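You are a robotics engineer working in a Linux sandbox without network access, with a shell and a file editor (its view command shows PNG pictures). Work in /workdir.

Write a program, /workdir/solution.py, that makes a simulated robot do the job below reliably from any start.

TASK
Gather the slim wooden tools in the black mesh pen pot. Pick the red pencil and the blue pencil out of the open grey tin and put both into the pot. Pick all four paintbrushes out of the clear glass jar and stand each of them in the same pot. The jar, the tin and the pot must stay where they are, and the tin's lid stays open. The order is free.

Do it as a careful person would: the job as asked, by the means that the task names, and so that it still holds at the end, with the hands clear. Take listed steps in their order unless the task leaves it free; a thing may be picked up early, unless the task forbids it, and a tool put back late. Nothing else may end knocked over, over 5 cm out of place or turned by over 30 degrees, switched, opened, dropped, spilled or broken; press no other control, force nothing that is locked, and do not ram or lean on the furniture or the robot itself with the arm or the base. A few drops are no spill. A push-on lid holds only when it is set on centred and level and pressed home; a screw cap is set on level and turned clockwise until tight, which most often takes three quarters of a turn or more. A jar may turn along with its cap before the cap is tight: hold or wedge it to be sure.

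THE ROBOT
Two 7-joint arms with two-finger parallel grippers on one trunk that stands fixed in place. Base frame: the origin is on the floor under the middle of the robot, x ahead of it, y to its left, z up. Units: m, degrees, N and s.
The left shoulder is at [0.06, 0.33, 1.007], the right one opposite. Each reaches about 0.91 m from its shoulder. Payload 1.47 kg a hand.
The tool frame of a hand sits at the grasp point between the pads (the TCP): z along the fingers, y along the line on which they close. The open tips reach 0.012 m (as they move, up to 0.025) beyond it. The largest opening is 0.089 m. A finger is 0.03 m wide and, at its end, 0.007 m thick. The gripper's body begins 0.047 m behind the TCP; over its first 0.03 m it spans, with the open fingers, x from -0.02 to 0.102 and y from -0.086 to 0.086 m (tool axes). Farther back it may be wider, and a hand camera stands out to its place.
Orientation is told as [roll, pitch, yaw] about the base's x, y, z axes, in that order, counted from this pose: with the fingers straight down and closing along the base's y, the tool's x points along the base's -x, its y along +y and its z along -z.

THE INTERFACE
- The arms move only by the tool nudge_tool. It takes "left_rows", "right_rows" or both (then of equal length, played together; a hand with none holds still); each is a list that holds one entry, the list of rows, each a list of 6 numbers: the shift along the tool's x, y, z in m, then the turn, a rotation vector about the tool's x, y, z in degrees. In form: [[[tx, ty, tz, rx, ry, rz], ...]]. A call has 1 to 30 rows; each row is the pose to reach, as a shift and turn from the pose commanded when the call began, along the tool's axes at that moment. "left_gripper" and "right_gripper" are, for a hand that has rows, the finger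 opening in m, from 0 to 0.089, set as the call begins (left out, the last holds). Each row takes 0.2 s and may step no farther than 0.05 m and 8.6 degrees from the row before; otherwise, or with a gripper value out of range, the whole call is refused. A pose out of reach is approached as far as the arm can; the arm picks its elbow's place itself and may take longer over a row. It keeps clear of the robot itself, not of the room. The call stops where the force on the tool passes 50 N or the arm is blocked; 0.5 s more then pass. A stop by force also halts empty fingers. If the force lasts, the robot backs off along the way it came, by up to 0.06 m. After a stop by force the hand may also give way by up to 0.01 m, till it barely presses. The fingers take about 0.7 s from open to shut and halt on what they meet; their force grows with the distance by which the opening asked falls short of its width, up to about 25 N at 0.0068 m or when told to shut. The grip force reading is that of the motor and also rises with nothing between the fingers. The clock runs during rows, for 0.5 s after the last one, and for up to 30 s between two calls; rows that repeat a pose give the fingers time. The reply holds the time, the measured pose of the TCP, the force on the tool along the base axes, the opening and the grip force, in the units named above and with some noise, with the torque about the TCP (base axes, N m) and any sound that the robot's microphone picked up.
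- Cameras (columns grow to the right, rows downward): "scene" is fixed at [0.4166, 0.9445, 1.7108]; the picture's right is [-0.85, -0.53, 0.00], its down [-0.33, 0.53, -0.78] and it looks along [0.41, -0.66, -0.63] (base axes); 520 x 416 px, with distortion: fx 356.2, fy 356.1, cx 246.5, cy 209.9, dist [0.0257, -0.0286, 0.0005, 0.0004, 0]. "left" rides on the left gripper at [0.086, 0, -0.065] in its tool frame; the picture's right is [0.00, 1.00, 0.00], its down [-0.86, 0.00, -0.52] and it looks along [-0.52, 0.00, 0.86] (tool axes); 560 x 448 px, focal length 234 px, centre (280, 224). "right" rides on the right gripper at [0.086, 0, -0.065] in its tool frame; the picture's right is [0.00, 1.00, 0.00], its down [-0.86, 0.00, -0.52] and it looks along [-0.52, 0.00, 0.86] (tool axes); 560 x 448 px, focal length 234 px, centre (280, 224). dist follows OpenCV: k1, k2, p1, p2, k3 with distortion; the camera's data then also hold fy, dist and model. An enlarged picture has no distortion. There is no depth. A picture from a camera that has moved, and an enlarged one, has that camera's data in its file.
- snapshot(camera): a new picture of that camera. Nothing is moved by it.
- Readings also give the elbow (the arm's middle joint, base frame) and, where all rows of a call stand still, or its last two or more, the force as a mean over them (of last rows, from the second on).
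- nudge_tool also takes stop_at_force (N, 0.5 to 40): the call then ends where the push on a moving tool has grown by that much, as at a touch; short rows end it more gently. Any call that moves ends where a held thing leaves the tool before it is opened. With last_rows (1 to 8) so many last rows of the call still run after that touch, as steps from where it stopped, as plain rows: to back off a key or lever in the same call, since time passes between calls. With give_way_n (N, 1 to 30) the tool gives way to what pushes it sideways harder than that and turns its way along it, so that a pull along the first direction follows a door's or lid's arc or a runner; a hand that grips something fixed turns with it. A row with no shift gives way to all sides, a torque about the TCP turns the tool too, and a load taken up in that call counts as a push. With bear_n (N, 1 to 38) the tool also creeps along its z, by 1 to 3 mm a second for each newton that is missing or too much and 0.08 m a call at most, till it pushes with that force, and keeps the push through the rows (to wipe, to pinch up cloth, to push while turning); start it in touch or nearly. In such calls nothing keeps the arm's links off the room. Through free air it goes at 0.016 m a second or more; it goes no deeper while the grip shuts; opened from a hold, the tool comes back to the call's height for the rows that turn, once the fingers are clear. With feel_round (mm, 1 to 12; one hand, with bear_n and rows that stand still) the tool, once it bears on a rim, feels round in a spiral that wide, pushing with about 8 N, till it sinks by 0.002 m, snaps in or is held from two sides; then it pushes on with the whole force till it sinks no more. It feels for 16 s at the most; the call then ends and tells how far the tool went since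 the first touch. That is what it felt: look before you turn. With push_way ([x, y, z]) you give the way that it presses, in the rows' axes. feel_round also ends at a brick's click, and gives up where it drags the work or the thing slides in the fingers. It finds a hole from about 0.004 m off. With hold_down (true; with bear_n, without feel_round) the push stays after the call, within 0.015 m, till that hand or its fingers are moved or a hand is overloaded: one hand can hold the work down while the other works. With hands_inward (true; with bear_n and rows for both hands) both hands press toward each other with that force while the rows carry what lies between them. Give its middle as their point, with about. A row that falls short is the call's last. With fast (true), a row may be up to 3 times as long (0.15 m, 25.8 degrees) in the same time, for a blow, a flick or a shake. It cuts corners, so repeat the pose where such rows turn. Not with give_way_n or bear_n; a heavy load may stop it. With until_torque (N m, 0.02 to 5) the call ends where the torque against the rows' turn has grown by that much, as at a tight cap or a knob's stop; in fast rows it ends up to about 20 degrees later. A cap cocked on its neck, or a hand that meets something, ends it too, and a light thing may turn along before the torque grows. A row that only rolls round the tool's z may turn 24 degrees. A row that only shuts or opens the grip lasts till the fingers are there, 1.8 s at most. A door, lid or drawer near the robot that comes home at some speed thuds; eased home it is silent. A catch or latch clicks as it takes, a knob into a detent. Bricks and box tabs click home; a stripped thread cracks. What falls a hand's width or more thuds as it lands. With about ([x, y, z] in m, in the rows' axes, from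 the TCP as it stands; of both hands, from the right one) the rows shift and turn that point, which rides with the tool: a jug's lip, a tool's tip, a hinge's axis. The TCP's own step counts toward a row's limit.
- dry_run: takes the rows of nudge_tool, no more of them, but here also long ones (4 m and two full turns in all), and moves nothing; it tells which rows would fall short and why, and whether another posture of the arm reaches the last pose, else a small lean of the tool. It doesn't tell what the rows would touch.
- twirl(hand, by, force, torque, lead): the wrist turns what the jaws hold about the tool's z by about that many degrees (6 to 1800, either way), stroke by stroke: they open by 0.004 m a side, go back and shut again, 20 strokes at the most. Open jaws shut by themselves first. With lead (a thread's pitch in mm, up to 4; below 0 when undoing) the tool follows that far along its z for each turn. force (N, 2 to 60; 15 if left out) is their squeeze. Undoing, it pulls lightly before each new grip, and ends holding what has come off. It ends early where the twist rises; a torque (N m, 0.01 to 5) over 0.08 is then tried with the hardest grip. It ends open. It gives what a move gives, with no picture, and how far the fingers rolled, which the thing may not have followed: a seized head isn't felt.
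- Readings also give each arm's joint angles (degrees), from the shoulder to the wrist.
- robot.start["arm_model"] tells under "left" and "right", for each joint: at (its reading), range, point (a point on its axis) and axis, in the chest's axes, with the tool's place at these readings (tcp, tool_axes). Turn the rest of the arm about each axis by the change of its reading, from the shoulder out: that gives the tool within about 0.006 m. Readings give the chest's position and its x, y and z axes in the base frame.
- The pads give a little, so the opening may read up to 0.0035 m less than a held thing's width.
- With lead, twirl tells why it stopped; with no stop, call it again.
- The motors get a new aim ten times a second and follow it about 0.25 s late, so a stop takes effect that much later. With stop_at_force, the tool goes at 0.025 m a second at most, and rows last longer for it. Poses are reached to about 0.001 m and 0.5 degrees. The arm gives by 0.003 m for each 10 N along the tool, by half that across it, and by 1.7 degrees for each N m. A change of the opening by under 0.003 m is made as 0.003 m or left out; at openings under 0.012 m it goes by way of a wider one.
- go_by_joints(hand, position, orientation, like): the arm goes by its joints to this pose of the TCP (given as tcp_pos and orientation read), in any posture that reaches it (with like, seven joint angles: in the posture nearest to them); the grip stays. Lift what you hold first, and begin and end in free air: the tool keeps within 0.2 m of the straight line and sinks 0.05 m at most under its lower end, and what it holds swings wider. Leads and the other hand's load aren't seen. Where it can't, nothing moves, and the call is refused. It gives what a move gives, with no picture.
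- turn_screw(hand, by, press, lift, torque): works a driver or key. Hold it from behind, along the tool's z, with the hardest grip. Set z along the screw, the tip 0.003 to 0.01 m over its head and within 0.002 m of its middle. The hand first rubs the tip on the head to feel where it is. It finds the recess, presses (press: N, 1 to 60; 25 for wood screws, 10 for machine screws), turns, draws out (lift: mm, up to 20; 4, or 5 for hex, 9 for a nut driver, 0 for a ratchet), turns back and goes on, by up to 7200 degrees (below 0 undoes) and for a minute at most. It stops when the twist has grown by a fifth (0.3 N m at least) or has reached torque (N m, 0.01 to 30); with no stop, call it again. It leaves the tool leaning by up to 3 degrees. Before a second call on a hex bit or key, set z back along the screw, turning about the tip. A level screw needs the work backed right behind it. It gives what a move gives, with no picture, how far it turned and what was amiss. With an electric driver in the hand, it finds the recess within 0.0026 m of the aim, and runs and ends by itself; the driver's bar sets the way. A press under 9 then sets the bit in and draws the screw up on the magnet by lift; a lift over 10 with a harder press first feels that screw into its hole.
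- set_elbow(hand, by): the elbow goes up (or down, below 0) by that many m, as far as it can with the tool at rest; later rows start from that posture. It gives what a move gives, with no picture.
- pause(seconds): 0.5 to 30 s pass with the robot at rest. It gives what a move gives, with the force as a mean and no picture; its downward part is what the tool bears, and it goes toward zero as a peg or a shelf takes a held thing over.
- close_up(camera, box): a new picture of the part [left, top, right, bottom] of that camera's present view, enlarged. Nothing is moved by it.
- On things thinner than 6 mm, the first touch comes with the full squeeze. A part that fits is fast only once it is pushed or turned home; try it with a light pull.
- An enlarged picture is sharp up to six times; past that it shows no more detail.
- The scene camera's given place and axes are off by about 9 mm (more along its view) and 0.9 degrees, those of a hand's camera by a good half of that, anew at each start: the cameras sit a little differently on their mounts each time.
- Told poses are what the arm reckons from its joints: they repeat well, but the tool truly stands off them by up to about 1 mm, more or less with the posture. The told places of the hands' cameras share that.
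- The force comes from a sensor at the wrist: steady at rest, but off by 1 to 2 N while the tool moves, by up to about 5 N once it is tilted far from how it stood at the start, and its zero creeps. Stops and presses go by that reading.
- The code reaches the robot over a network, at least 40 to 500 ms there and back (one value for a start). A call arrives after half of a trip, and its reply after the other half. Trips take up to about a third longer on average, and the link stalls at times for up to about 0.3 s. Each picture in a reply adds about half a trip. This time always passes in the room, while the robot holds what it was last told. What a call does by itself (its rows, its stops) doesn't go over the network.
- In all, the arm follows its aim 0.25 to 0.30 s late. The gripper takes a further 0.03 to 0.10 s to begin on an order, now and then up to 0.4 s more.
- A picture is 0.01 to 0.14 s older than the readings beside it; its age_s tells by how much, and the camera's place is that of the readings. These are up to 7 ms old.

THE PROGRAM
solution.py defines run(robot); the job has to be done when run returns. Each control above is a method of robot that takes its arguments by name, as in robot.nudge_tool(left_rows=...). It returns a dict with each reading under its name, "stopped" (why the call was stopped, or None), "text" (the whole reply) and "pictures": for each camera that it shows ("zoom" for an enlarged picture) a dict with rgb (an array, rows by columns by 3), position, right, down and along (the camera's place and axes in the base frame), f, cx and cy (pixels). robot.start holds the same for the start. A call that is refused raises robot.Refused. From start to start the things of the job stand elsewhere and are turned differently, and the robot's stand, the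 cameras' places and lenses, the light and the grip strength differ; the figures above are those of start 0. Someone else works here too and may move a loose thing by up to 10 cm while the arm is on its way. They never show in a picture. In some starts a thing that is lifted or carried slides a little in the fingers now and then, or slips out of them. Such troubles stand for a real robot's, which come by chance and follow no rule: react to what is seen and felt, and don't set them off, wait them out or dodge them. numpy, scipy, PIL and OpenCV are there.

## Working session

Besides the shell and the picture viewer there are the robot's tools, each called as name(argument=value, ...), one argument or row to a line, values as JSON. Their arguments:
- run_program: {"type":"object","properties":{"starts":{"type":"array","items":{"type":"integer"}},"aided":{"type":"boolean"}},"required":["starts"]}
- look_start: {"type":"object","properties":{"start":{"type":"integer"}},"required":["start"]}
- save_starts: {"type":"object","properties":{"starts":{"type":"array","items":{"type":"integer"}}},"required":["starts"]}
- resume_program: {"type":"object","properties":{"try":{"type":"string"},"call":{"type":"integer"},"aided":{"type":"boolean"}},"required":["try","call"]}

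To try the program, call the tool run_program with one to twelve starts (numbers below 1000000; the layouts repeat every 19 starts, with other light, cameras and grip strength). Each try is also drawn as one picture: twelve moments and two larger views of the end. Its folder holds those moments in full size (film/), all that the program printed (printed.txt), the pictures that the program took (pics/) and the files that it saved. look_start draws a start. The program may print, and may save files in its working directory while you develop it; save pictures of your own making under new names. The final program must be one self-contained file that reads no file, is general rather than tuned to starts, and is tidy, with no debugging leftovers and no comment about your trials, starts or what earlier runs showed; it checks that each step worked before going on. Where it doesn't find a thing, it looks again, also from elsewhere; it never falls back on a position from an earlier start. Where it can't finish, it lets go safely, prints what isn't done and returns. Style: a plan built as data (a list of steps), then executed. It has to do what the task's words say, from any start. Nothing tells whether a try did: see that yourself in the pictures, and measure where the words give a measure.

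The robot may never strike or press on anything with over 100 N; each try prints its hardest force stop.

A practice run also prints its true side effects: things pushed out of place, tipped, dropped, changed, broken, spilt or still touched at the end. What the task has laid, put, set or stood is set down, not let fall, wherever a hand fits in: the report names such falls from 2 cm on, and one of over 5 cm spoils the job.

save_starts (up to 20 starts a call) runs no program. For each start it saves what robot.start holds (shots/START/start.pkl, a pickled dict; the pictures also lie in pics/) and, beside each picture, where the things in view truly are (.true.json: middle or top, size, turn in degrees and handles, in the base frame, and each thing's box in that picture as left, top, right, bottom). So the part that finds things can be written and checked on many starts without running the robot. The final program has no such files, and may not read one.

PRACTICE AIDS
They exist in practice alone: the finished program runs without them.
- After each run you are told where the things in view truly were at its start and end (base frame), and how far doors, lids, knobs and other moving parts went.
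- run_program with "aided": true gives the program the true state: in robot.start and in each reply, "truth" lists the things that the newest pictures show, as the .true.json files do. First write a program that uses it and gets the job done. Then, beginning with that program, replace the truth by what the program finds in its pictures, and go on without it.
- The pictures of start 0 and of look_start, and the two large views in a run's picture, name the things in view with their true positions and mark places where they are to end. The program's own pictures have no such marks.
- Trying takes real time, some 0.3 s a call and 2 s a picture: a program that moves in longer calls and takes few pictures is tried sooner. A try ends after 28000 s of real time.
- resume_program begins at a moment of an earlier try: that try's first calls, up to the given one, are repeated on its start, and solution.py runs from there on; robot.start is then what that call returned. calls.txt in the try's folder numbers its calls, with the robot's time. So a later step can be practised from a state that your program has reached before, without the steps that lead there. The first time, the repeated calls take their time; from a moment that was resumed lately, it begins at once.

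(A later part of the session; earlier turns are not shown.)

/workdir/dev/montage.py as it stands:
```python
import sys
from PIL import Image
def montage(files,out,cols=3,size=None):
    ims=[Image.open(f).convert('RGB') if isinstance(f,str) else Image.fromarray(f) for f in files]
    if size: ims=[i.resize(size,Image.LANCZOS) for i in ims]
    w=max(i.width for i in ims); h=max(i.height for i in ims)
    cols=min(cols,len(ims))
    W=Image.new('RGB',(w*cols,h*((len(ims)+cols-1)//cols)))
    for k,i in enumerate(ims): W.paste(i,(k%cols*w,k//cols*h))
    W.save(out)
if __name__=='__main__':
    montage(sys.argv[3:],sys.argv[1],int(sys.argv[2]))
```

```bash
cd /workdir && cat src/20_world.py src/30_hand.py
```

```text
# ---------------------------------------------------------------- the things and the room they take

OPEN = 0.089
POT_RADIUS, POT_HEIGHT, POT_FLOOR = 0.040, 0.098, 0.004
JAR_RADIUS, JAR_HEIGHT = 0.032, 0.150
TIN_DEPTH, TIN_WIDTH, TIN_HEIGHT, TIN_FLOOR = 0.129, 0.189, 0.054, 0.002
LID_ANGLE, LID_DEPTH, LID_WIDTH, LID_THICKNESS = 105.0, 0.134, 0.193, 0.011


@dataclass(frozen=True)
class Kind:
    """A sort of tool. Distances run from its foot, the end that goes down into the pot."""
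    name: str
    length: float
    radius: float
    profile: tuple   # distances, and the radii there
    paint: tuple     # where the painted shaft begins and ends
    mark: tuple      # the material that tells its ends apart, and where that begins and ends
    grips: tuple     # good places to hold it
    colours: tuple


PENCIL = Kind("pencil", 0.173, 0.0038, profile=((0.0, 0.159, 0.173), (0.0038, 0.0038, 0.001)),
              paint=(0.023, 0.159), mark=("red", 0.0, 0.009), grips=(0.116, 0.128, 0.140), colours=("red", "blue"))
BRUSH = Kind("brush", 0.225, 0.0044, profile=((0.0, 0.06, 0.14, 0.165, 0.225), (0.0013, 0.0033, 0.0044, 0.0035, 0.0025)),
             paint=(0.0, 0.165), mark=("bristle", 0.197, 0.221), grips=(0.150, 0.168, 0.180),
             colours=("red", "blue", "black"))


@dataclass(frozen=True, eq=False)
class Stick:
    kind: Kind
    colour: str
    foot: np.ndarray
    axis: np.ndarray
    score: float = 0.0

    def at(self, distance):
        return self.foot + np.multiply.outer(distance, self.axis)

    @property
    def top(self):
        return self.at(self.kind.length)

    @property
    def middle(self):
        return self.at(self.kind.length / 2)

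    @property
    def name(self):
        return f"{self.colour} {self.kind.name}"

    def moved(self, T):
        return replace(self, foot=carry(T, self.foot), axis=T[:3, :3] @ self.axis)

    def balls(self):
        along = line(0.0, self.kind.length, 0.006)
        return np.column_stack([self.at(along), np.interp(along, *self.kind.profile)])

    def distance(self, points):
        """From the points to its surface."""
        along = np.clip((points - self.foot) @ self.axis, 0, self.kind.length)
        return length(points - self.at(along)) - np.interp(along, *self.kind.profile)

    def stands_in(self, base, radius, height):
        """Whether it reaches from low inside this vessel up through its mouth."""
        ends = sorted([self.foot, self.top], key=lambda end: end[2])
        low, way = ends[0] - base, unit(ends[1] - ends[0])
        if way[2] < 0.5 or low[2] > height / 2:
            return False
        return max(length(low[:2]), length((low + way * (height - low[2]) / way[2])[:2])) < radius + 0.008


def balls(centres, radius):
    centres = np.reshape(centres, (-1, 3))
    return np.column_stack([centres, np.full(len(centres), radius)])


def lattice(xs, ys, zs):
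    return np.stack(np.meshgrid(xs, ys, zs, indexing="ij"), -1)


def fingertip(opening):
    """How far the tips reach beyond the TCP; the fingers swing on parallel links."""
    return np.sqrt(0.055 ** 2 - (opening / 2 - 0.009) ** 2) - 0.030


def hand_balls(opening):
    """The gripper as balls in its tool frame."""
    y, z = opening / 2, fingertip(opening)
    knuckle = [[0, y + 0.014, z - 0.050], [0, y + 0.027, z - 0.062], [0, y + 0.045, z - 0.068], [0, 0.046, -0.075]]
    half = np.vstack([
        balls(lattice(np.linspace(-0.0125, 0.0125, 5), [y + 0.0035], z - np.linspace(0.0035, 0.0375, 7)), 0.0035),
        balls(lattice([-0.004, 0.004], [y + 0.0085], z - np.linspace(0.015, 0.040, 4)), 0.005),
        balls(lattice([-0.008, 0, 0.008], [y + 0.009], [z - 0.046, z - 0.060]), 0.007),
        *[balls(line(a, b, 0.007), 0.007) for a, b in zip(knuckle, knuckle[1:])],
        balls(lattice([-0.011, 0.003, 0.017], [0.008, 0.025, 0.041], [-0.056]), 0.011),
        balls(lattice([0.002], [0.008, 0.027], [-0.075]), 0.027),
        balls(lattice([0.0], [0.018], [-0.100, -0.125]), 0.037),
        balls([0, 0.045, -0.163], 0.012)])
    middle = np.vstack([
        balls([[-0.042, 0, -0.090], [-0.042, 0, -0.107], [0.089, 0, -0.080]], 0.021),
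        balls(line([0.035, 0, -0.120], [0.075, 0, -0.093], 0.016), 0.010),
        balls(line([0, 0, -0.160], [0, 0, -0.270], 0.03), 0.042)])
    return np.vstack([half, half * [1, -1, 1, 1], middle])


def placed(poses, shape):
    """The balls of a shape at each of the poses."""
    poses = np.asarray(poses)
    centres = shape[:, :3] @ poses[:, :3, :3].transpose(0, 2, 1) + poses[:, None, :3, 3]
    return np.concatenate([centres, np.broadcast_to(shape[:, 3:], centres.shape[:2] + (1,))], 2)


def arm_balls(kinematics, postures):
    """Upper arm, forearm and wrist as balls for each posture."""
    points = kinematics.forward(postures)[1]
    shoulder, elbow, wrist, flange = (points[:, None, i] for i in (0, 3, 4, 6))
    t = np.linspace(0, 1, 6)[:, None]
    centres = np.concatenate([shoulder + t * (elbow - shoulder), elbow + t * (wrist - elbow), (wrist + flange) / 2], 1)
    radii = np.r_[np.full(7, 0.080), np.full(5, 0.065), 0.040]
    return np.concatenate([centres, np.broadcast_to(radii[:, None], centres.shape[:2] + (1,))], 2)


def box_distance(offsets, half):
    beyond = np.abs(offsets) - half
    return length(np.maximum(beyond, 0)) + np.minimum(beyond.max(-1), 0)


def tube_distance(points, base, radius, height, wall):
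    out = length(points[..., :2] - base[:2]) - radius + wall / 2
    return box_distance(np.stack([out, points[..., 2] - base[2] - height / 2], -1), [wall / 2, height / 2])


def lid_pose(tin):
    """The middle of the lid's open side: z runs up the lid, x toward its back."""
    hinge = pose([TIN_DEPTH / 2, 0, TIN_HEIGHT], turn([0, 1, 0], LID_ANGLE - 90))
    return tin @ hinge @ pose([-0.0075, 0, LID_DEPTH / 2], np.eye(3))


def tin_distance(points, tin):
    p = carry(np.linalg.inv(tin), points)
    outline = box_distance(p[..., :2], [TIN_DEPTH / 2, TIN_WIDTH / 2])
    walls = box_distance(np.stack([outline, p[..., 2]], -1), [0.001, TIN_HEIGHT + 0.001])
    half = np.array([LID_THICKNESS, LID_WIDTH, LID_DEPTH + 0.004]) / 2
    return np.minimum(walls, box_distance(carry(np.linalg.inv(lid_pose(tin)), points) - half * [1, 0, 0], half))


@dataclass
class World:
    """What is known to stand on the table. The tin's x axis points to its hinge."""
    table: float = None
    pot: np.ndarray = None
    jar: np.ndarray = None
    tin: np.ndarray = None
    sticks: tuple = ()

    def room(self, shapes, table=True):
        """The least free distance around each set of balls."""
        points, gaps = shapes[..., :3], [np.ones(shapes.shape[:-1])]
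        if table:
            gaps.append(points[..., 2] - self.table)
        if self.pot is not None:
            gaps.append(tube_distance(points, self.pot, POT_RADIUS, POT_HEIGHT, 0.003))
        if self.jar is not None:
            gaps.append(tube_distance(points, self.jar, JAR_RADIUS, JAR_HEIGHT, 0.003))
        if self.tin is not None:
            gaps.append(tin_distance(points, self.tin))
        gaps += [stick.distance(points) for stick in self.sticks]
        return (np.min(gaps, 0) - shapes[..., 3]).min(-1)

    def floor(self, point):
        """The height of what lies under a point."""
        in_tin = box_distance(carry(np.linalg.inv(self.tin), point)[:2], [TIN_DEPTH / 2, TIN_WIDTH / 2]) < 0
        return self.table + TIN_FLOOR * in_tin

    def in_pot(self, stick):
        return stick.stands_in(self.pot, POT_RADIUS, POT_HEIGHT)

    def in_jar(self, stick):
        return stick.stands_in(self.jar, JAR_RADIUS, JAR_HEIGHT)

    def without(self, stick):
        return replace(self, sticks=tuple(s for s in self.sticks if s is not stick))
# ---------------------------------------------------------------- moving a hand

class Trouble(Exception):
    """A step did not go as planned."""


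class Hand:
    """One arm with its gripper and its camera."""

    def __init__(self, robot, name):
        self.robot, self.name, self.other = robot, name, None
        self.side = 1 if name == "left" else -1
        self.kinematics = Kinematics(robot.start, name)
        self.held = None
        self.read(robot.start)
        self.aim = self.pose
        first = robot.start["pictures"][name]
        self.mount = np.linalg.inv(self.pose) @ camera_pose(first)
        self.lens = first["f"], first["cx"], first["cy"], first["rgb"].shape[1], first["rgb"].shape[0]
        self.mount_error, self.cast = np.eye(4), np.zeros(3, np.float32)

    def read(self, reply):
        axes = Rotation.from_euler("xyz", reply[f"{self.name}_orientation"], degrees=True).as_matrix()
        self.pose = pose(reply[f"{self.name}_tcp_pos"], axes @ FINGERS_DOWN)
        self.posture = np.radians(reply[f"{self.name}_joint angles"])
        self.opening = reply[f"{self.name}_finger_gap"]

    def shape(self):
        """The gripper and what it holds, as balls in the tool frame."""
        return np.vstack([hand_balls(self.opening)] + ([self.held.balls()] if self.held else []))

    def body(self):
        """Arm, gripper and load where they are now."""
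        return np.vstack([placed([self.pose], self.shape())[0], arm_balls(self.kinematics, self.posture[None])[0]])

    def play(self, path, opening=None, **options):
        """Goes through the poses, one to a row; returns why it was stopped, if it was."""
        if opening is not None:
            options[f"{self.name}_gripper"] = float(opening)
        for first in range(0, len(path), 20):
            part = path[first:first + 20]
            options[f"{self.name}_rows"] = [[step_between(self.aim, T).tolist() for T in part]]
            reply = self.robot.nudge_tool(**options)
            options.pop(f"{self.name}_gripper", None)
            self.read(reply)
            log("play", self, reply, part[-1])
            miss = step_between(part[-1], self.pose)
            if reply["stopped"] or length(miss[:3]) > 0.005 or length(miss[3:]) > 3:
                self.aim = self.pose
                return reply["stopped"] or "fell short"
            self.aim = stepped(part[-1], 0.3 * miss)
        return None

    def set_opening(self, opening):
        self.play([self.aim] * 5, opening)

    def room_from_other(self, shapes):
        other = self.other.body()
        other = other[other[:, 3] > 0.015]
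        shapes = shapes[:, shapes[0, :, 3] > 0.0038]
        return (length(shapes[:, :, None, :3] - other[:, :3]) - shapes[:, :, None, 3] - other[:, 3]).min((1, 2))

    def room(self, world, poses, postures):
        """Free distance around hand, load and arm at each pose."""
        hand, arm = placed(poses, self.shape()), arm_balls(self.kinematics, postures)
        return np.minimum(world.room(hand), world.room(arm[:, 7:]))

    def route(self, world, goal, posture=None):
        """A clear path to the goal that rises no higher than it must, or None."""
        kin = self.kinematics
        if posture is None:
            (posture,), (strain,) = kin.postures([goal])
            if np.isinf(strain):
                return None
        ends = self.room(world, [self.aim, goal], np.array([self.posture, posture]))
        needed = min(0.02, ends.min() - 0.002)
        lowest = min(self.aim[2, 3], goal[2, 3])
        for height in lowest + np.arange(0, 0.33, 0.04):
            up, over = (shifted(T, UP * max(0, height - T[2, 3])) for T in (self.aim, goal))
            rise, sink = straight([self.aim, up]), straight([goal, over])
            rising, sinking = kin.follow(self.posture, rise), kin.follow(posture, sink)
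            if rising is None or sinking is None:
                continue
            swing = line(rising[-1], sinking[-1], 0.07)
            path = rise + list(kin.forward(swing)[0][1:-1]) + sink[::-1] + [goal]
            postures = np.vstack([rising, swing[1:-1], sinking[::-1], posture])
            whole = np.concatenate([placed(path, self.shape()), arm_balls(kin, postures)], 1)
            if self.room(world, path, postures).min() >= needed and self.room_from_other(whole).min() > 0.02:
                return paced([self.aim] + path, *((0.02, 6.0) if self.held else (0.04, 8.0)))
        return None

    def travel(self, world, goal, posture=None):
        path = self.route(world, goal, posture)
        if path is None:
            raise Trouble(f"no clear way for the {self.name} hand")
        stopped = self.play(path + [goal])
        if stopped:
            raise Trouble(f"the {self.name} hand was stopped on its way: {stopped}")

    def camera_at(self, target, azimuth, elevation, distance, spin):
        """The tool pose from which the camera sees the target clear of the fingers."""
        sight = level(azimuth) * np.cos(np.radians(elevation)) - UP * np.sin(np.radians(elevation))
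        axes = pointing(target, azimuth, 90 - elevation, spin)[:3, :3] @ turn([0, 1, 0], 18)
        return pose(target - distance * sight - axes @ self.mount[:3, 3], axes)

    def go_and_see(self, world, target, azimuth, elevation, distance):
        """Takes the camera as near to this view of the target as it can; tells whether it did."""
        changes = list(itertools.product((0, -15, 15, -30, 30), (0, 12, 24), (0, 0.06), range(-135, 181, 45)))
        goals = np.array([self.camera_at(target, azimuth + a, elevation + e, distance + d, spin)
                          for a, e, d, spin in changes])
        postures, strain = self.kinematics.postures(goals)
        cost = strain + np.abs(changes)[:, :3] @ [0.1, 0.1, 15] + 0.3 * length(postures - self.posture)
        cost[self.room(world, goals, postures) < 0.03] = np.inf
        for i in np.argsort(cost)[:25]:
            path = self.route(world, goals[i], postures[i]) if np.isfinite(cost[i]) else None
            if path:
                return not self.play(path + [goals[i]])
        return False

    def picture(self, points=None):
        """A new picture, enlarged to the part that shows the points if any are given."""
        if points is None:
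            return Picture(self.robot.snapshot(camera=self.name)["pictures"][self.name], self, 0.4)
        f, cx, cy, width, height = self.lens
        seen = carry(np.linalg.inv(self.pose @ self.mount @ self.mount_error), points)
        pixels = f * seen[:, :2] / np.maximum(seen[:, 2:], 0.01) + [cx, cy]
        size = np.array([width, height])
        half = size / 2 * np.clip(1.1 * (np.ptp(pixels, axis=0) / size).max(), 0.2, 1)
        centre = np.clip((pixels.min(0) + pixels.max(0)) / 2, half, size - half)
        box = np.r_[centre - half, centre + half].round().tolist()
        return Picture(self.robot.close_up(camera=self.name, box=box)["pictures"]["zoom"], self, seen[:, 2].mean())


def paced(path, shift, angle):
    """The path in evenly spread rows no longer than this, without its first pose."""
    steps = [step_between(A, B) for A, B in zip(path, path[1:])]
    marks = np.cumsum([0] + [max(length(s[:3]) / shift, length(s[3:]) / angle, 1e-6) for s in steps])
    rows = []
    for mark in np.linspace(0, marks[-1], int(np.ceil(marks[-1])) + 1)[1:]:
        i = min(np.searchsorted(marks, mark), len(steps)) - 1
        rows.append(stepped(path[i], steps[i] * (mark - marks[i]) / (marks[i + 1] - marks[i])))
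    return rows
```

```bash
cd /workdir && cat src/40_picture.py src/50_find.py
```

```text
# ---------------------------------------------------------------- pictures

def camera_pose(data):
    return frame(data["position"], data["down"], data["along"])


def smooth(image, sigma):
    return cv2.GaussianBlur(image, (0, 0), sigma)


class Picture:
    """A hand camera's picture, which knows where the robot itself is in the way."""

    def __init__(self, data, hand, distance):
        self.rgb, self.hand, self.range = data["rgb"], hand, distance
        self.told = camera_pose(data)
        self.f, self.centre = data["f"], np.array([data["cx"], data["cy"]]) - 0.5
        self.taken = np.zeros(self.rgb.shape[:2], np.uint8)
        self.robot = np.vstack([placed([hand.pose], hand_balls(hand.opening))[0],
                                placed([hand.other.pose], hand_balls(hand.other.opening))[0],
                                arm_balls(hand.other.kinematics, hand.other.posture[None])[0]])
        log("picture", self)

    @property
    def camera(self):
        return self.told @ self.hand.mount_error

    def project(self, points):
        """Pixels of the points, and their distances along the view."""
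        camera = self.camera
        seen = (points - camera[:3, 3]) @ camera[:3, :3]
        depth = np.maximum(seen[..., 2], 1e-3)
        return self.f * seen[..., :2] / depth[..., None] + self.centre, depth

    def rays(self, pixels):
        """Lines of sight in the camera's own axes, scaled to unit depth."""
        flat = (pixels - self.centre) / self.f
        return np.concatenate([flat, np.ones_like(flat[..., :1])], -1)

    @cached_property
    def free_depth(self):
        """How far each coarse pixel sees before it meets the robot."""
        height, width = self.rgb.shape[:2]
        rays = self.rays(np.stack(np.meshgrid(np.arange(0, width, 4), np.arange(0, height, 4)), -1) + 1.5)
        sight, depth = unit(rays), np.full(rays.shape[:2], 9.0)
        for centre, radius in zip(carry(np.linalg.inv(self.camera), self.robot[:, :3]), self.robot[:, 3] + 0.002):
            far = length(centre)
            if far > radius + 0.012:
                covered = sight @ centre > np.sqrt(far ** 2 - radius ** 2)
                depth[covered] = np.minimum(depth[covered], (far - radius / 2) * sight[covered, 2])
        return depth

    def shows(self, points):
        """Which of the points are inside the picture, and neither behind the robot nor explained."""
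        pixels, depth = self.project(points)
        size = np.array(self.rgb.shape[1::-1])
        inside = ((pixels > 1) & (pixels < size - 2)).all(-1) & (depth > 0.03)
        u, v = np.moveaxis(np.clip(pixels + 0.5, 0, size - 1).astype(int), -1, 0)
        return inside & (depth < self.free_depth[v // 4, u // 4]) & (self.taken[v, u] == 0)

    def apart_from(self, stick):
        """The same picture with the pixels of a known stick set aside."""
        maps, rest, cover = self.maps, copy.copy(self), np.zeros_like(self.taken)
        along = line(0.0, stick.kind.length, 0.001)
        pixels, depth = self.project(stick.at(along))
        radii = (np.interp(along, *stick.kind.profile) + 0.001) * self.f / np.maximum(depth, 0.03) + 0.5
        for pixel, radius in zip(np.clip(pixels, -999, 9999).round().astype(int), radii.round().astype(int)):
            cv2.circle(cover, pixel.tolist(), int(radius), 1, -1)
        rest.taken, rest.maps = self.taken | cover, {**maps, stick.colour: maps[stick.colour] * (1 - cover)}
        return rest

    def sample(self, image, points):
        return pick(image, self.project(points)[0])

    @cached_property
    def logs(self):
        """Logarithms of the linear colours."""
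        return smooth(2.2 * np.log((self.rgb.astype(np.float32) + 8) / 263), 0.7)

    def thin(self, feature, low, high):
        """From 0 to 1, how far a feature stands out in lines no wider than a tool."""
        size = 2 * int(0.010 * self.f / self.range) + 3
        disc = cv2.getStructuringElement(cv2.MORPH_ELLIPSE, (size, size))
        return ramp(cv2.morphologyEx(feature, cv2.MORPH_TOPHAT, disc), low, high)

    @cached_property
    def maps(self):
        """From 0 to 1, how much each pixel looks like each material."""
        red, green, blue = np.moveaxis(self.logs - self.hand.cast, 2, 0)
        maps = {"red": self.thin(np.maximum(np.minimum(red - 2 * green + blue, red - green), 0), 0.2, 0.8),
                "blue": self.thin(np.maximum(np.minimum(blue - green, blue - red + 0.6), -0.1), 0.18, 0.5),
                "dark": self.thin(-red, 0.4, 1.4),
                "bristle": self.thin(np.maximum(2 * green - red - blue, 0), 0.15, 0.6),
                "grey": 1 - ramp(np.abs(red - green) + np.abs(green - blue), 0.5, 1.0)}
        painted = cv2.dilate(np.maximum(maps["red"], maps["blue"]), np.ones((3, 3)))
        maps["black"] = maps["dark"] * (1 - painted) * (1 - ramp(red - blue, 0.9, 1.5))
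        return maps


def ramp(values, low, high):
    return np.clip((values - low) / (high - low), 0, 1)


def pick(image, pixels):
    """The image's values between its pixels."""
    flat = np.clip(pixels, -9, 9999).reshape(-1, 2).astype(np.float32)
    rows = np.resize(flat, (len(flat) // 1000 + 1, 1000, 2))
    values = cv2.remap(image, rows, None, cv2.INTER_LINEAR, borderMode=cv2.BORDER_REPLICATE)
    return values.reshape((-1,) + image.shape[2:])[:len(flat)].reshape(pixels.shape[:-1] + image.shape[2:])


# ---------------------------------------------------------------- the table and the cameras' true mounts

BENCH = (0.40, 1.10), (-0.60, 0.60)
WOOD_TINT = 0.8


def plan_grid(height, cell, area=BENCH):
    return lattice(np.arange(*area[0], cell), np.arange(*area[1], cell), [height])[:, :, 0]


def grain_from_above(picture, grid, fine, coarse):
    """The pattern on a level grid as this picture shows it, and where it shows it well."""
    grey = picture.sample(picture.logs.mean(2), grid)
    valid = picture.shows(grid) & (length(grid - picture.camera[:3, 3]) < 0.75)
    return smooth(grey, fine) - smooth(grey, coarse), valid


def rough_table_height(pictures):
    """The height at which the pictures agree best about the table's pattern."""
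    def agreement(height):
        views = [grain_from_above(p, plan_grid(height, 0.005), 1.5, 6) for p in pictures]
        signs = np.array([np.tanh(grain / 0.05) * valid for grain, valid in views])
        return (signs.sum(0) ** 2 - (signs ** 2).sum(0)).sum() / (signs ** 2).sum()
    return max(np.arange(0.66, 0.96, 0.01), key=agreement)


def peak_offset(a, b, c):
    return 0.5 * (a - c) / min(a - 2 * b + c, -1e-9)


def table_matches(pictures, height, reach):
    """Pairs of rays to the same spot of the table: (picture, ray, picture, ray)."""
    cell, half = 0.0015, 16
    grid = plan_grid(height, cell)
    views = [grain_from_above(p, grid, 0.8, 7) for p in pictures]
    span = half + int(reach / cell)
    inner = [ndimage.minimum_filter(valid, 2 * half + 9) for _, valid in views]
    spots = list(itertools.product(range(span, grid.shape[0] - span, 30), range(span, grid.shape[1] - span, 30)))
    matches = []
    for (a, b), (i, j) in itertools.product(itertools.combinations(range(len(pictures)), 2), spots):
        if not (inner[a][i, j] and inner[b][i, j]):
            continue
        patch = views[a][0][i - half:i + half + 1, j - half:j + half + 1]
        fit = cv2.matchTemplate(views[b][0][i - span:i + span + 1, j - span:j + span + 1], patch, cv2.TM_CCOEFF_NORMED)
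        u, v = np.unravel_index(fit.argmax(), fit.shape)
        if fit[u, v] < 0.75 or min(u, v) < 2 or max(u, v) > len(fit) - 3:
            continue
        around = fit[u - 2:u + 3, v - 2:v + 3].copy()
        around[1:4, 1:4] = 0
        if around.max() > fit[u, v] - 0.03:
            continue
        shift = np.array([u + peak_offset(*fit[u - 1:u + 2, v]), v + peak_offset(*fit[u, v - 1:v + 2])]) - span + half
        there = grid[i, j] + np.r_[shift * cell, 0]
        matches.append((a, pictures[a].rays(pictures[a].project(grid[i, j])[0]),
                        b, pictures[b].rays(pictures[b].project(there)[0])))
    return matches


def calibrate(hands, pictures):
    """Corrects the cameras' mounts until all pictures agree about the table; returns its height."""
    spread = np.tile([0.004, 0.004, 0.008] + [0.5] * 3, len(hands))
    guess = np.r_[np.zeros(len(spread)), rough_table_height(pictures)]

    def adopt(values):
        for hand, error in zip(hands, (values[:-1] * spread).reshape(-1, 6)):
            hand.mount_error = stepped(np.eye(4), error)

    def misfit(values):
        adopt(values)
        cameras = np.array([p.camera for p in pictures])
        spots = []
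        for index, rays in ((first, first_rays), (second, second_rays)):
            origin, sight = cameras[index, :3, 3], np.einsum("nij,nj->ni", cameras[index, :3, :3], rays)
            spots.append(origin + sight * ((values[-1] - origin[:, 2]) / sight[:, 2])[:, None])
        return np.r_[(spots[0] - spots[1])[:, :2].ravel() / 0.001, values[:-1]]

    for reach, tolerances in ((0.030, (8, 2)), (0.009, (1,))):
        matches = table_matches(pictures, guess[-1], reach)
        if len(matches) < 60:
            raise Trouble("the table's pattern is not recognised")
        first, first_rays, second, second_rays = (np.array(column) for column in zip(*matches))
        for tolerance in tolerances:
            guess = optimize.least_squares(misfit, guess, loss="cauchy", f_scale=tolerance, x_scale="jac").x
        adopt(guess)
    log("calibration", guess, misfit(guess), spread)
    return guess[-1]


def colour_cast(pictures, table):
    """The tint of a camera, from how the table's wood looks in its pictures."""
    grid = plan_grid(table, 0.01, ((0.55, 0.85), (-0.45, 0.45)))
    red, green, blue = np.vstack([p.sample(p.logs, grid)[p.shows(grid)] for p in pictures]).T
    return np.float32([np.median(red - green) - WOOD_TINT, 0, WOOD_TINT - np.median(green - blue)])
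# ---------------------------------------------------------------- finding the pot, the jar and the tin

def climb(score, start, steps, halvings=4):
    """The parameters near the start that score best; score takes many sets at once."""
    best, steps = np.array(start, float), np.array(steps, float)
    moves = np.array(list(itertools.product((0, -1, 1), repeat=len(best))))
    for _ in range(6 * halvings):
        values = score(best + moves * steps)
        i = values.argmax()
        best = best + moves[i] * steps
        if i == 0:
            steps, halvings = steps / 2, halvings - 1
            if halvings == 0:
                break
    return best, values[i]


def average(pictures, points, measure, least=1.0):
    """Mean of a measure over sets of points in all the pictures that show them.

    A set that is shown less than `least` times over counts as nothing for the rest."""
    shown = np.array([p.shows(points) for p in pictures])
    total = (np.array([measure(p) for p in pictures]) * shown).sum((0, -1))
    return total / np.maximum(shown.sum((0, -1)), least * points.shape[-2])


def rim_score(pictures, bases, radius, height, margin):
    """How well a dark ring shows at the top of a vessel standing on each base."""
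    inner, rim, outer = (bases[:, None] + ring(UP * height, r, 32) for r in radius + np.array([-margin, 0, margin]))

    def ridge(p):
        dark = p.maps["dark"]
        return p.sample(dark, rim) - (p.sample(dark, inner) + p.sample(dark, outer)) / 2
    return average(pictures, rim, ridge)


def pot_score(pictures, bases):
    bottom = bases[:, None] + np.vstack([ring(UP * POT_FLOOR, r, 8) for r in (0.015, 0.032)])
    plain = average(pictures, bottom, lambda p: p.sample(p.maps["grey"], bottom))
    return rim_score(pictures, bases, POT_RADIUS - 0.0015, POT_HEIGHT - 0.002, 0.007) * (0.4 + 0.6 * plain)


def jar_score(pictures, bases):
    return rim_score(pictures, bases, JAR_RADIUS - 0.0015, JAR_HEIGHT - 0.001, 0.005)


def around(centre, reach):
    return (centre[0] - reach, centre[0] + reach), (centre[1] - reach, centre[1] + reach)


def find_vessel(pictures, score, table, area, cell):
    """The base of the round vessel that scores best in the area, and its score."""
    bases = plan_grid(table, cell, area).reshape(-1, 3)
    values = np.concatenate([score(pictures, part) for part in np.array_split(bases, len(bases) // 4000 + 1)])
    lift = np.array([[1.0, 0, 0], [0, 1.0, 0]])
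    base, value = climb(lambda xy: score(pictures, xy @ lift + UP * table), bases[values.argmax(), :2], [cell / 2] * 2, 3)
    return np.r_[base, table], value


def find_bunch(pictures, table):
    """Roughly where coloured handles stand at the height of the jar's upper half, and how clearly."""
    layers = []
    for height in np.arange(0.07, 0.16, 0.01):
        points = plan_grid(table + height, 0.004)[:, :, None]
        layers.append(sum(average(pictures, points, lambda p: p.sample(p.maps[colour], points), 3) ** 2
                          for colour in ("red", "blue")))
    votes = ndimage.gaussian_filter(np.mean(layers, 0), 3)
    return plan_grid(table, 0.004)[np.unravel_index(votes.argmax(), votes.shape)], votes.max()


def tin_poses(values, table):
    poses = np.tile(np.eye(4), (len(values), 1, 1))
    poses[:, :3, :3] = Rotation.from_euler("z", values[:, 2:], degrees=True).as_matrix()
    poses[:, :2, 3], poses[:, 2, 3] = values[:, :2], table
    return poses


def rectangle(depth, width):
    return lattice([-depth / 2, depth / 2], [-width / 2, width / 2], [0.0]).reshape(4, 3)[[0, 1, 3, 2, 0]]


def tin_edges():
    """Points on the rim and on the lid's outline, and the edges' directions there."""
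    rim = rectangle(TIN_DEPTH, TIN_WIDTH)
    lid = carry(lid_pose(np.eye(4)), rectangle(LID_DEPTH, LID_WIDTH)[:, ::-1])
    pairs = [pair for outline in (rim + UP * TIN_HEIGHT, lid) for pair in zip(outline, outline[1:])]
    return (np.vstack([np.linspace(a, b, 12)[1:-1] for a, b in pairs]),
            np.vstack([np.tile(unit(b - a), (10, 1)) for a, b in pairs]))


def sideways(picture, points, directions):
    """Pixels of points on lines, and the picture's step for one metre across those lines."""
    pixels, depth = picture.project(points)
    run = picture.project(points + 0.005 * directions)[0] - pixels
    return pixels, unit(run[..., ::-1] * [1, -1] + 1e-9) * (picture.f / depth)[..., None]


def tin_edge_score(pictures, poses, blur):
    points, directions = tin_edges()
    points, directions = placed(poses, balls(points, 0))[..., :3], directions @ poses[:, :3, :3].transpose(0, 2, 1)

    def contrast(p):
        pixels, step = sideways(p, points, directions)
        left, middle, right = (pick(p.logs, pixels + k * blur * step) for k in (-1, 0, 1))
        return np.tanh(length(left - middle)) + np.tanh(length(right - middle)) + np.tanh(length(left - right))
    return average(pictures, points, contrast) / 3


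def tin_bulk_score(pictures, poses):
    """Grey on the tin's rim and lid, and no grey around its open sides."""
    edges = tin_edges()[0]
    rim, lid = edges[:40:3], edges[40::3]
    body = np.vstack([part + 0.15 * (part.mean(0) - part) for part in (rim, lid)])
    beside = np.vstack([edges[:20:2], edges[30:40:2]]) * [1.4, 1.3, 1]
    body, beside = (placed(poses, balls(points, 0))[..., :3] for points in (body, beside))
    return (average(pictures, body, lambda p: p.sample(p.maps["grey"], body))
            - 0.5 * average(pictures, beside, lambda p: p.sample(p.maps["grey"], beside)))


def refine_tin(pictures, tin, reach):
    """The tin's pose near the given one that fits its edges best, and its score."""
    table, values = tin[2, 3], np.r_[tin[:2, 3], azimuth_of(tin[:3, 0])]
    near = values + lattice(*[np.linspace(-r, r, 7) for r in (reach, reach, 400 * reach)]).reshape(-1, 3)
    values = near[tin_edge_score(pictures, tin_poses(near, table), reach / 3).argmax()]
    for blur in (0.003, 0.0015):
        values, score = climb(lambda v: tin_edge_score(pictures, tin_poses(v, table), blur), values, [blur, blur, 1], 3)
    return tin_poses(values[None], table)[0], score


def find_tin(pictures, table):
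    """The tin's pose anywhere on the bench, and its score."""
    spots = plan_grid(table + TIN_HEIGHT, 0.02).reshape(-1, 1, 3)
    patches = spots + ring(0 * UP, 0.04, 8)
    spots = spots[average(pictures, patches, lambda p: p.sample(p.maps["grey"], patches), 2) > 0.75, 0, :2]
    if not len(spots):
        return None, 0.0
    values = np.array([[*spot, yaw] for spot in spots for yaw in range(-180, 180, 15)])
    bulk = np.concatenate([tin_bulk_score(pictures, tin_poses(part, table))
                           for part in np.array_split(values, len(values) // 3000 + 1)])
    found = []
    for start in values[np.argsort(-bulk)[:3]]:
        rough, _ = climb(lambda v: tin_bulk_score(pictures, tin_poses(v, table)), start, [0.01, 0.01, 8], 2)
        tin, score = refine_tin(pictures, tin_poses(rough[None], table)[0], 0.015)
        found.append((tin, score * tin_bulk_score(pictures, tin[None])[0]))
    return max(found, key=lambda pair: pair[1])
```

```bash
cd /workdir && cat src/55_sticks.py dev/devlog.py dev/collect.py dev/off.py
```

```text
# ---------------------------------------------------------------- finding pencils and brushes

CLEAR_ENOUGH = 0.3


def paint_score(pictures, kind, colour, feet, axes):
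    """How well a painted shaft shows on each line, from 0 to 1."""
    stations = np.linspace(kind.paint[0] + 0.004, kind.paint[1] - 0.004, 24)
    radius = np.interp(stations, *kind.profile)[:, None]
    points = feet[:, None] + stations[:, None] * axes[:, None]
    total, weight = 0.0, 0.0
    for p in pictures:
        pixels, step = sideways(p, points, axes[:, None])
        edge = radius + 0.001 + 1.5 * p.range / p.f
        left, right, *inside = (pick(p.maps[colour], pixels + step * offset)
                                for offset in (-edge, edge, -0.6 * radius, 0.0, 0.6 * radius))
        ridge = np.mean(inside, 0) - 0.7 * np.maximum(left, right) - 0.15 * (left + right)
        side_on = length(np.cross(unit(points - p.camera[:3, 3]), axes[:, None]))
        share = p.shows(points) * side_on * radius[:, 0] / radius.sum()
        total, weight = total + (ridge * share).sum(1), weight + share.sum(1)
    return total / np.maximum(weight, 0.3 * min(len(pictures), 3))


def slide_into_place(pictures, stick, reach, either_way):
    """The stick moved along its own line to where its ends are seen, and how well they fit."""
    kind, cell = stick.kind, 0.001
    marks = np.arange(-reach - 0.02, kind.length + reach + 0.02, cell)
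    points = stick.at(marks)[:, None]

    def profile(material):
        def ridge(p):
            pixels, step = sideways(p, points, stick.axis)
            left, middle, right = (pick(p.maps[material], pixels + step * k * 0.007) for k in (-1, 0, 1))
            return middle - np.minimum(left, right) - 0.3
        return average(pictures, points, ridge, 0.5 * len(pictures))

    own = np.arange(-0.02, kind.length + 0.02, cell)
    painted = (own > kind.paint[0]) & (own < kind.paint[1])
    material, begin, end = kind.mark
    templates = [(profile(stick.colour), np.where(painted, np.interp(own, *kind.profile) / kind.radius, -1.0)),
                 (profile(material), 2.0 * ((own > begin) & (own < end)))]
    fits = [sum(np.correlate(seen, template[::way], "valid") for seen, template in templates)
            for way in ((1, -1) if either_way else (1,))]
    way, shift = np.unravel_index(np.argmax(fits), np.shape(fits))
    return replace(stick, foot=stick.at(shift * cell - reach + way * kind.length), axis=stick.axis * (1 - 2 * way))


def fit_stick(pictures, stick, step=0.002, within=None, reach=0.02, either_way=False):
    """The stick near this one that the pictures show best, kept square to `within` if that is given."""
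    for _ in range(2):
        stick = slide_into_place(pictures, stick, reach, either_way)
        ways = np.array(across(stick.axis) if within is None else [unit(np.cross(within, stick.axis))])
        foot, span = stick.foot, stick.kind.paint[1]
        neck = stick.at(span)

        def lines(values):
            feet = foot + values[:, :len(ways)] @ ways
            return feet, unit(neck + values[:, len(ways):] @ ways - feet)
        best, score = climb(lambda v: paint_score(pictures, stick.kind, stick.colour, *lines(v)),
                            np.zeros(2 * len(ways)), np.full(2 * len(ways), step), 3)
        (foot,), (axis,) = lines(best[None])
        stick, step = replace(stick, foot=foot, axis=axis, score=score), 0.001
    return stick


def likely_lines(points, weights, count):
    """Lines through many of the points, as (a point, direction); the best first."""
    chance = np.random.default_rng(0)
    for _ in range(count):
        if len(points) < 12:
            return
        some = chance.permutation(len(points))[:1500]
        a, b = points[chance.choice(some, (2, 600))]
        apart = length(b - a) > 0.03
        if not apart.any():
            return
        a, ways = a[apart], unit((b - a)[apart])
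        offsets = points[some] - a[:, None]
        along = np.einsum("lpi,li->lp", offsets, ways)
        near = ((offsets ** 2).sum(-1) - along ** 2 < 0.004 ** 2) & (np.abs(along) < 0.15)
        best = (near @ weights[some]).argmax()
        members = points[some][near[best]]
        centre = members.mean(0)
        way = np.linalg.svd(members - centre, full_matrices=False)[2][0]
        yield centre, way
        rest = (length(np.cross(points - centre, way)) > 0.007) | (length(points - centre) > 0.15)
        points, weights = points[rest], weights[rest]


def clearest_stick(pictures, space, kinds, colour, within):
    """The best-fitting stick of this colour through a cloud of points, or None."""
    seen = np.array([p.sample(p.maps[colour], space) for p in pictures])
    some = seen.sum(0) > 0.6 * min(2, len(pictures))
    space, seen = space[some], seen[:, some]
    shown = np.array([p.shows(space) for p in pictures])
    votes = (seen * shown).sum(0) / np.maximum(shown.sum(0), min(2, len(pictures)))
    likely = votes > max(0.45, np.sort(votes)[-4000:].min(initial=1))
    fits = [fit_stick(pictures, Stick(kind, colour, centre - way * kind.length / 2, way), 0.002, within, 0.09, True)
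            for centre, way in likely_lines(space[likely], votes[likely] ** 3, 2) for kind in kinds]
    return max(fits, key=lambda stick: stick.score, default=None)


def find_sticks(pictures, space, wanted, within=None):
    """Up to one stick for each wanted (kind, colour) in a cloud of points; each claims its pixels."""
    found, wanted = [], list(wanted)
    while wanted:
        kinds = {colour: list(dict.fromkeys(k for k, c in wanted if c == colour)) for _, colour in wanted}
        fits = [clearest_stick(pictures, space, kinds[colour], colour, within) for colour in kinds]
        best = max(filter(None, fits), key=lambda stick: stick.score, default=None)
        if best is None or best.score < CLEAR_ENOUGH:
            break
        found.append(best)
        wanted.remove((best.kind, best.colour))
        pictures = [p.apart_from(best) for p in pictures]
    return found


def column(base, radius, low, high, cell=0.002):
    """Points that fill an upright cylinder."""
    span = np.arange(-radius, radius, cell)
    points = lattice(span, span, np.arange(low, high, 2 * cell)).reshape(-1, 3)
    return base + points[length(points[:, :2]) < radius]
import pickle, time
LOGF=open('log.txt','w')
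def note(*a):
    print(*a,file=LOGF); LOGF.flush()
def log(what,*a):
    if what=='play':
        hand,reply,goal=a
        m=step_between(goal,hand.pose)
        note('  play',hand.name,'t=%.1f'%reply['time_s'],reply[hand.name+'_tcp_pos'],'miss %.1fmm %.1fdeg'%(1000*length(m[:3]),length(m[3:])),'gap',hand.opening,'F',reply[hand.name+'_wrist_force'],np.round(reply[hand.name+'_joint angles']).astype(int).tolist(),reply['stopped'] or '', reply.get('sound',''))
def run(robot):
    t0=time.time()
    L,R=Hand(robot,'left'),Hand(robot,'right'); L.other,R.other=R,L
    data={'start':{k:v for k,v in robot.start.items() if k!='pictures'},'pics':[]}
    def keep(tag,p):
        data['pics'].append(dict(tag=tag,hand=p.hand.name,rgb=p.rgb,told=p.told,f=p.f,centre=p.centre,robot=p.robot,tool=p.hand.pose,posture=p.hand.posture,opening=p.hand.opening))
    high=World(table=1.07)
    def go(h,w,T):
        q=h.kinematics.postures([T])[0][0]; h.travel(w,T); note('     planned',np.degrees(q).round(1))
    def survey(h):
        for x,y,z,hd,tilt,spin in [(0.52,0.20,1.16,0,0,150),(0.60,0.16,1.16,0,0,90),(0.62,0.24,1.16,0,25,0),(0.58,0.20,1.16,0,0,-90),(0.50,0.27,1.16,-80,40,0)]:
            go(h,high,pointing([x,y*h.side,z],hd*h.side,tilt,spin*h.side))
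            keep('survey',h.picture())
    def park(h): go(h,high,pointing([0.42,0.45*h.side,1.17],-60*h.side,15))
    park(R); survey(L); park(L); survey(R)
    tr=robot.snapshot(camera='scene')['truth']; data['truth']=tr
    br=np.array([t['centre'] for t in tr if t['name']=='art brush']); jar=np.r_[br.mean(0)[:2]-[0.015,-0.0045],0.8]
    pe=np.array([t['centre'] for t in tr if t['name']=='pencil']); tin=pose(np.r_[pe[:,0].max(),pe[0,1],0.8],np.eye(3))
    pot=[np.r_[t.get('centre',t.get('top'))[:2],0.8] for t in tr if t['name']=='pen pot']
    w=World(table=1.02)
    box=np.vstack([ring(jar+UP*0.24,0.07,8),ring(jar,0.04,8)])
    for az in (70,10,-50):
        note(R.go_and_see(w,jar+UP*0.15,az,40,0.32)); keep('jar',R.picture(box))
    note(L.go_and_see(w,jar+UP*0.15,-85,35,0.42)); keep('jar',L.picture(box))
    if pot:
        pot=pot[0]; box=np.vstack([ring(pot+UP*0.2,0.09,8),ring(pot,0.05,8)])
        note(L.go_and_see(w,pot+UP*0.1,-80,45,0.38)); keep('pot',L.picture(box))
        note(R.go_and_see(w,pot+UP*0.1,80,45,0.38)); keep('pot',R.picture(box))
    park(R)
    box=carry(tin,lattice([-.08,.08],[-.11,.11],[0,.06]).reshape(-1,3))
    for az in (-70,70):
        note(L.go_and_see(w,tin[:3,3],az,65,0.33)); keep('tin',L.picture(box))
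    data['truth2']=robot.snapshot(camera='scene')['truth']
    pickle.dump(data,open('data.pkl','wb'))
    note('real',time.time()-t0)
import glob,pickle,time,sys,json,os,types
sys.path.insert(0,'/workdir/dev')
for f in sorted(glob.glob('/workdir/src/*.py')): exec(compile(open(f).read(),f,'exec'))
from montage import montage
np.set_printoptions(precision=4,suppress=True,linewidth=170)
LAST={}
def log(what,*a): LAST[what]=a
def note(*a): pass
class FH:
    def __init__(s,n): s.name=n; s.mount_error=np.eye(4)
def mkpic(p,hands):
    P=Picture.__new__(Picture); P.rgb=p['rgb']; P.hand=hands[p['hand']]; P.told=p['told']; P.f=p['f']; P.centre=p['centre']; P.robot=p['robot']; P.tag=p['tag']; P.taken=np.zeros(P.rgb.shape[:2],np.uint8); P.range=p.get('range',0.4 if p['tag']=='survey' else 0.35); P.tool=p['tool']; P.opening=p['opening']; return P
def load(d,cal=True):
    data=pickle.load(open(d+'/data.pkl','rb'))
    hands={n:FH(n) for n in('left','right')}
    pics=[mkpic(p,hands) for p in data['pics']]
    tr={}
    for t in data['truth']+data['truth2']:
        c=t.get('centre',t.get('top'))
        tr.setdefault(t['name'],set()).add(tuple(c[:2]) if t['name']=='pen pot' else tuple(c))
    tr={k:np.array(sorted(v)) for k,v in tr.items()}
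    table=None
    if cal:
        f=d+'/cal.pkl'
        if not os.path.exists(f):
            table=calibrate(list(hands.values()),[p for p in pics if p.tag=='survey'])
            pickle.dump((table,{n:h.mount_error for n,h in hands.items()}),open(f,'wb'))
        table,m=pickle.load(open(f,'rb'))
        for n in m: hands[n].mount_error=m[n]
        for n,h in hands.items(): h.cast=colour_cast([p for p in pics if p.tag=='survey' and p.hand is h],table)
    return hands,pics,tr,table
DIRS=['runs/004_start0']+sorted(glob.glob('runs/005_start*'),key=lambda s:int(s.split('start')[1]))

def draw(p,sticks=(),pts=None,im=None):
    im=p.rgb.copy() if im is None else im
    for s in sticks:
        col={'red':(255,0,255),'blue':(0,255,255),'black':(255,255,0)}[s.colour]
        uv=p.project(s.at(np.array([0,s.kind.paint[0],s.kind.paint[1],s.kind.length])))[0]
        uv=np.clip(uv,-2000,2000)
        cv2.line(im,tuple((uv[0]*16).astype(int)),tuple((uv[3]*16).astype(int)),col,1,cv2.LINE_AA,4)
        for q in uv: cv2.circle(im,tuple((q*16).astype(int)),40,col,1,cv2.LINE_AA,4)
    if pts is not None:
        for q in p.project(pts)[0].reshape(-1,2):
            if 0<=q[0]<im.shape[1]-1 and 0<=q[1]<im.shape[0]-1: im[int(q[1]+.5),int(q[0]+.5)]=(0,255,0)
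    return im
def mapim(p):
    m=p.maps; im=np.dstack([m['red']+m['bristle'],m['black']+m['bristle'],m['blue']]); return (np.clip(im+0.15*m['grey'][...,None],0,1)*255).astype(np.uint8)
```

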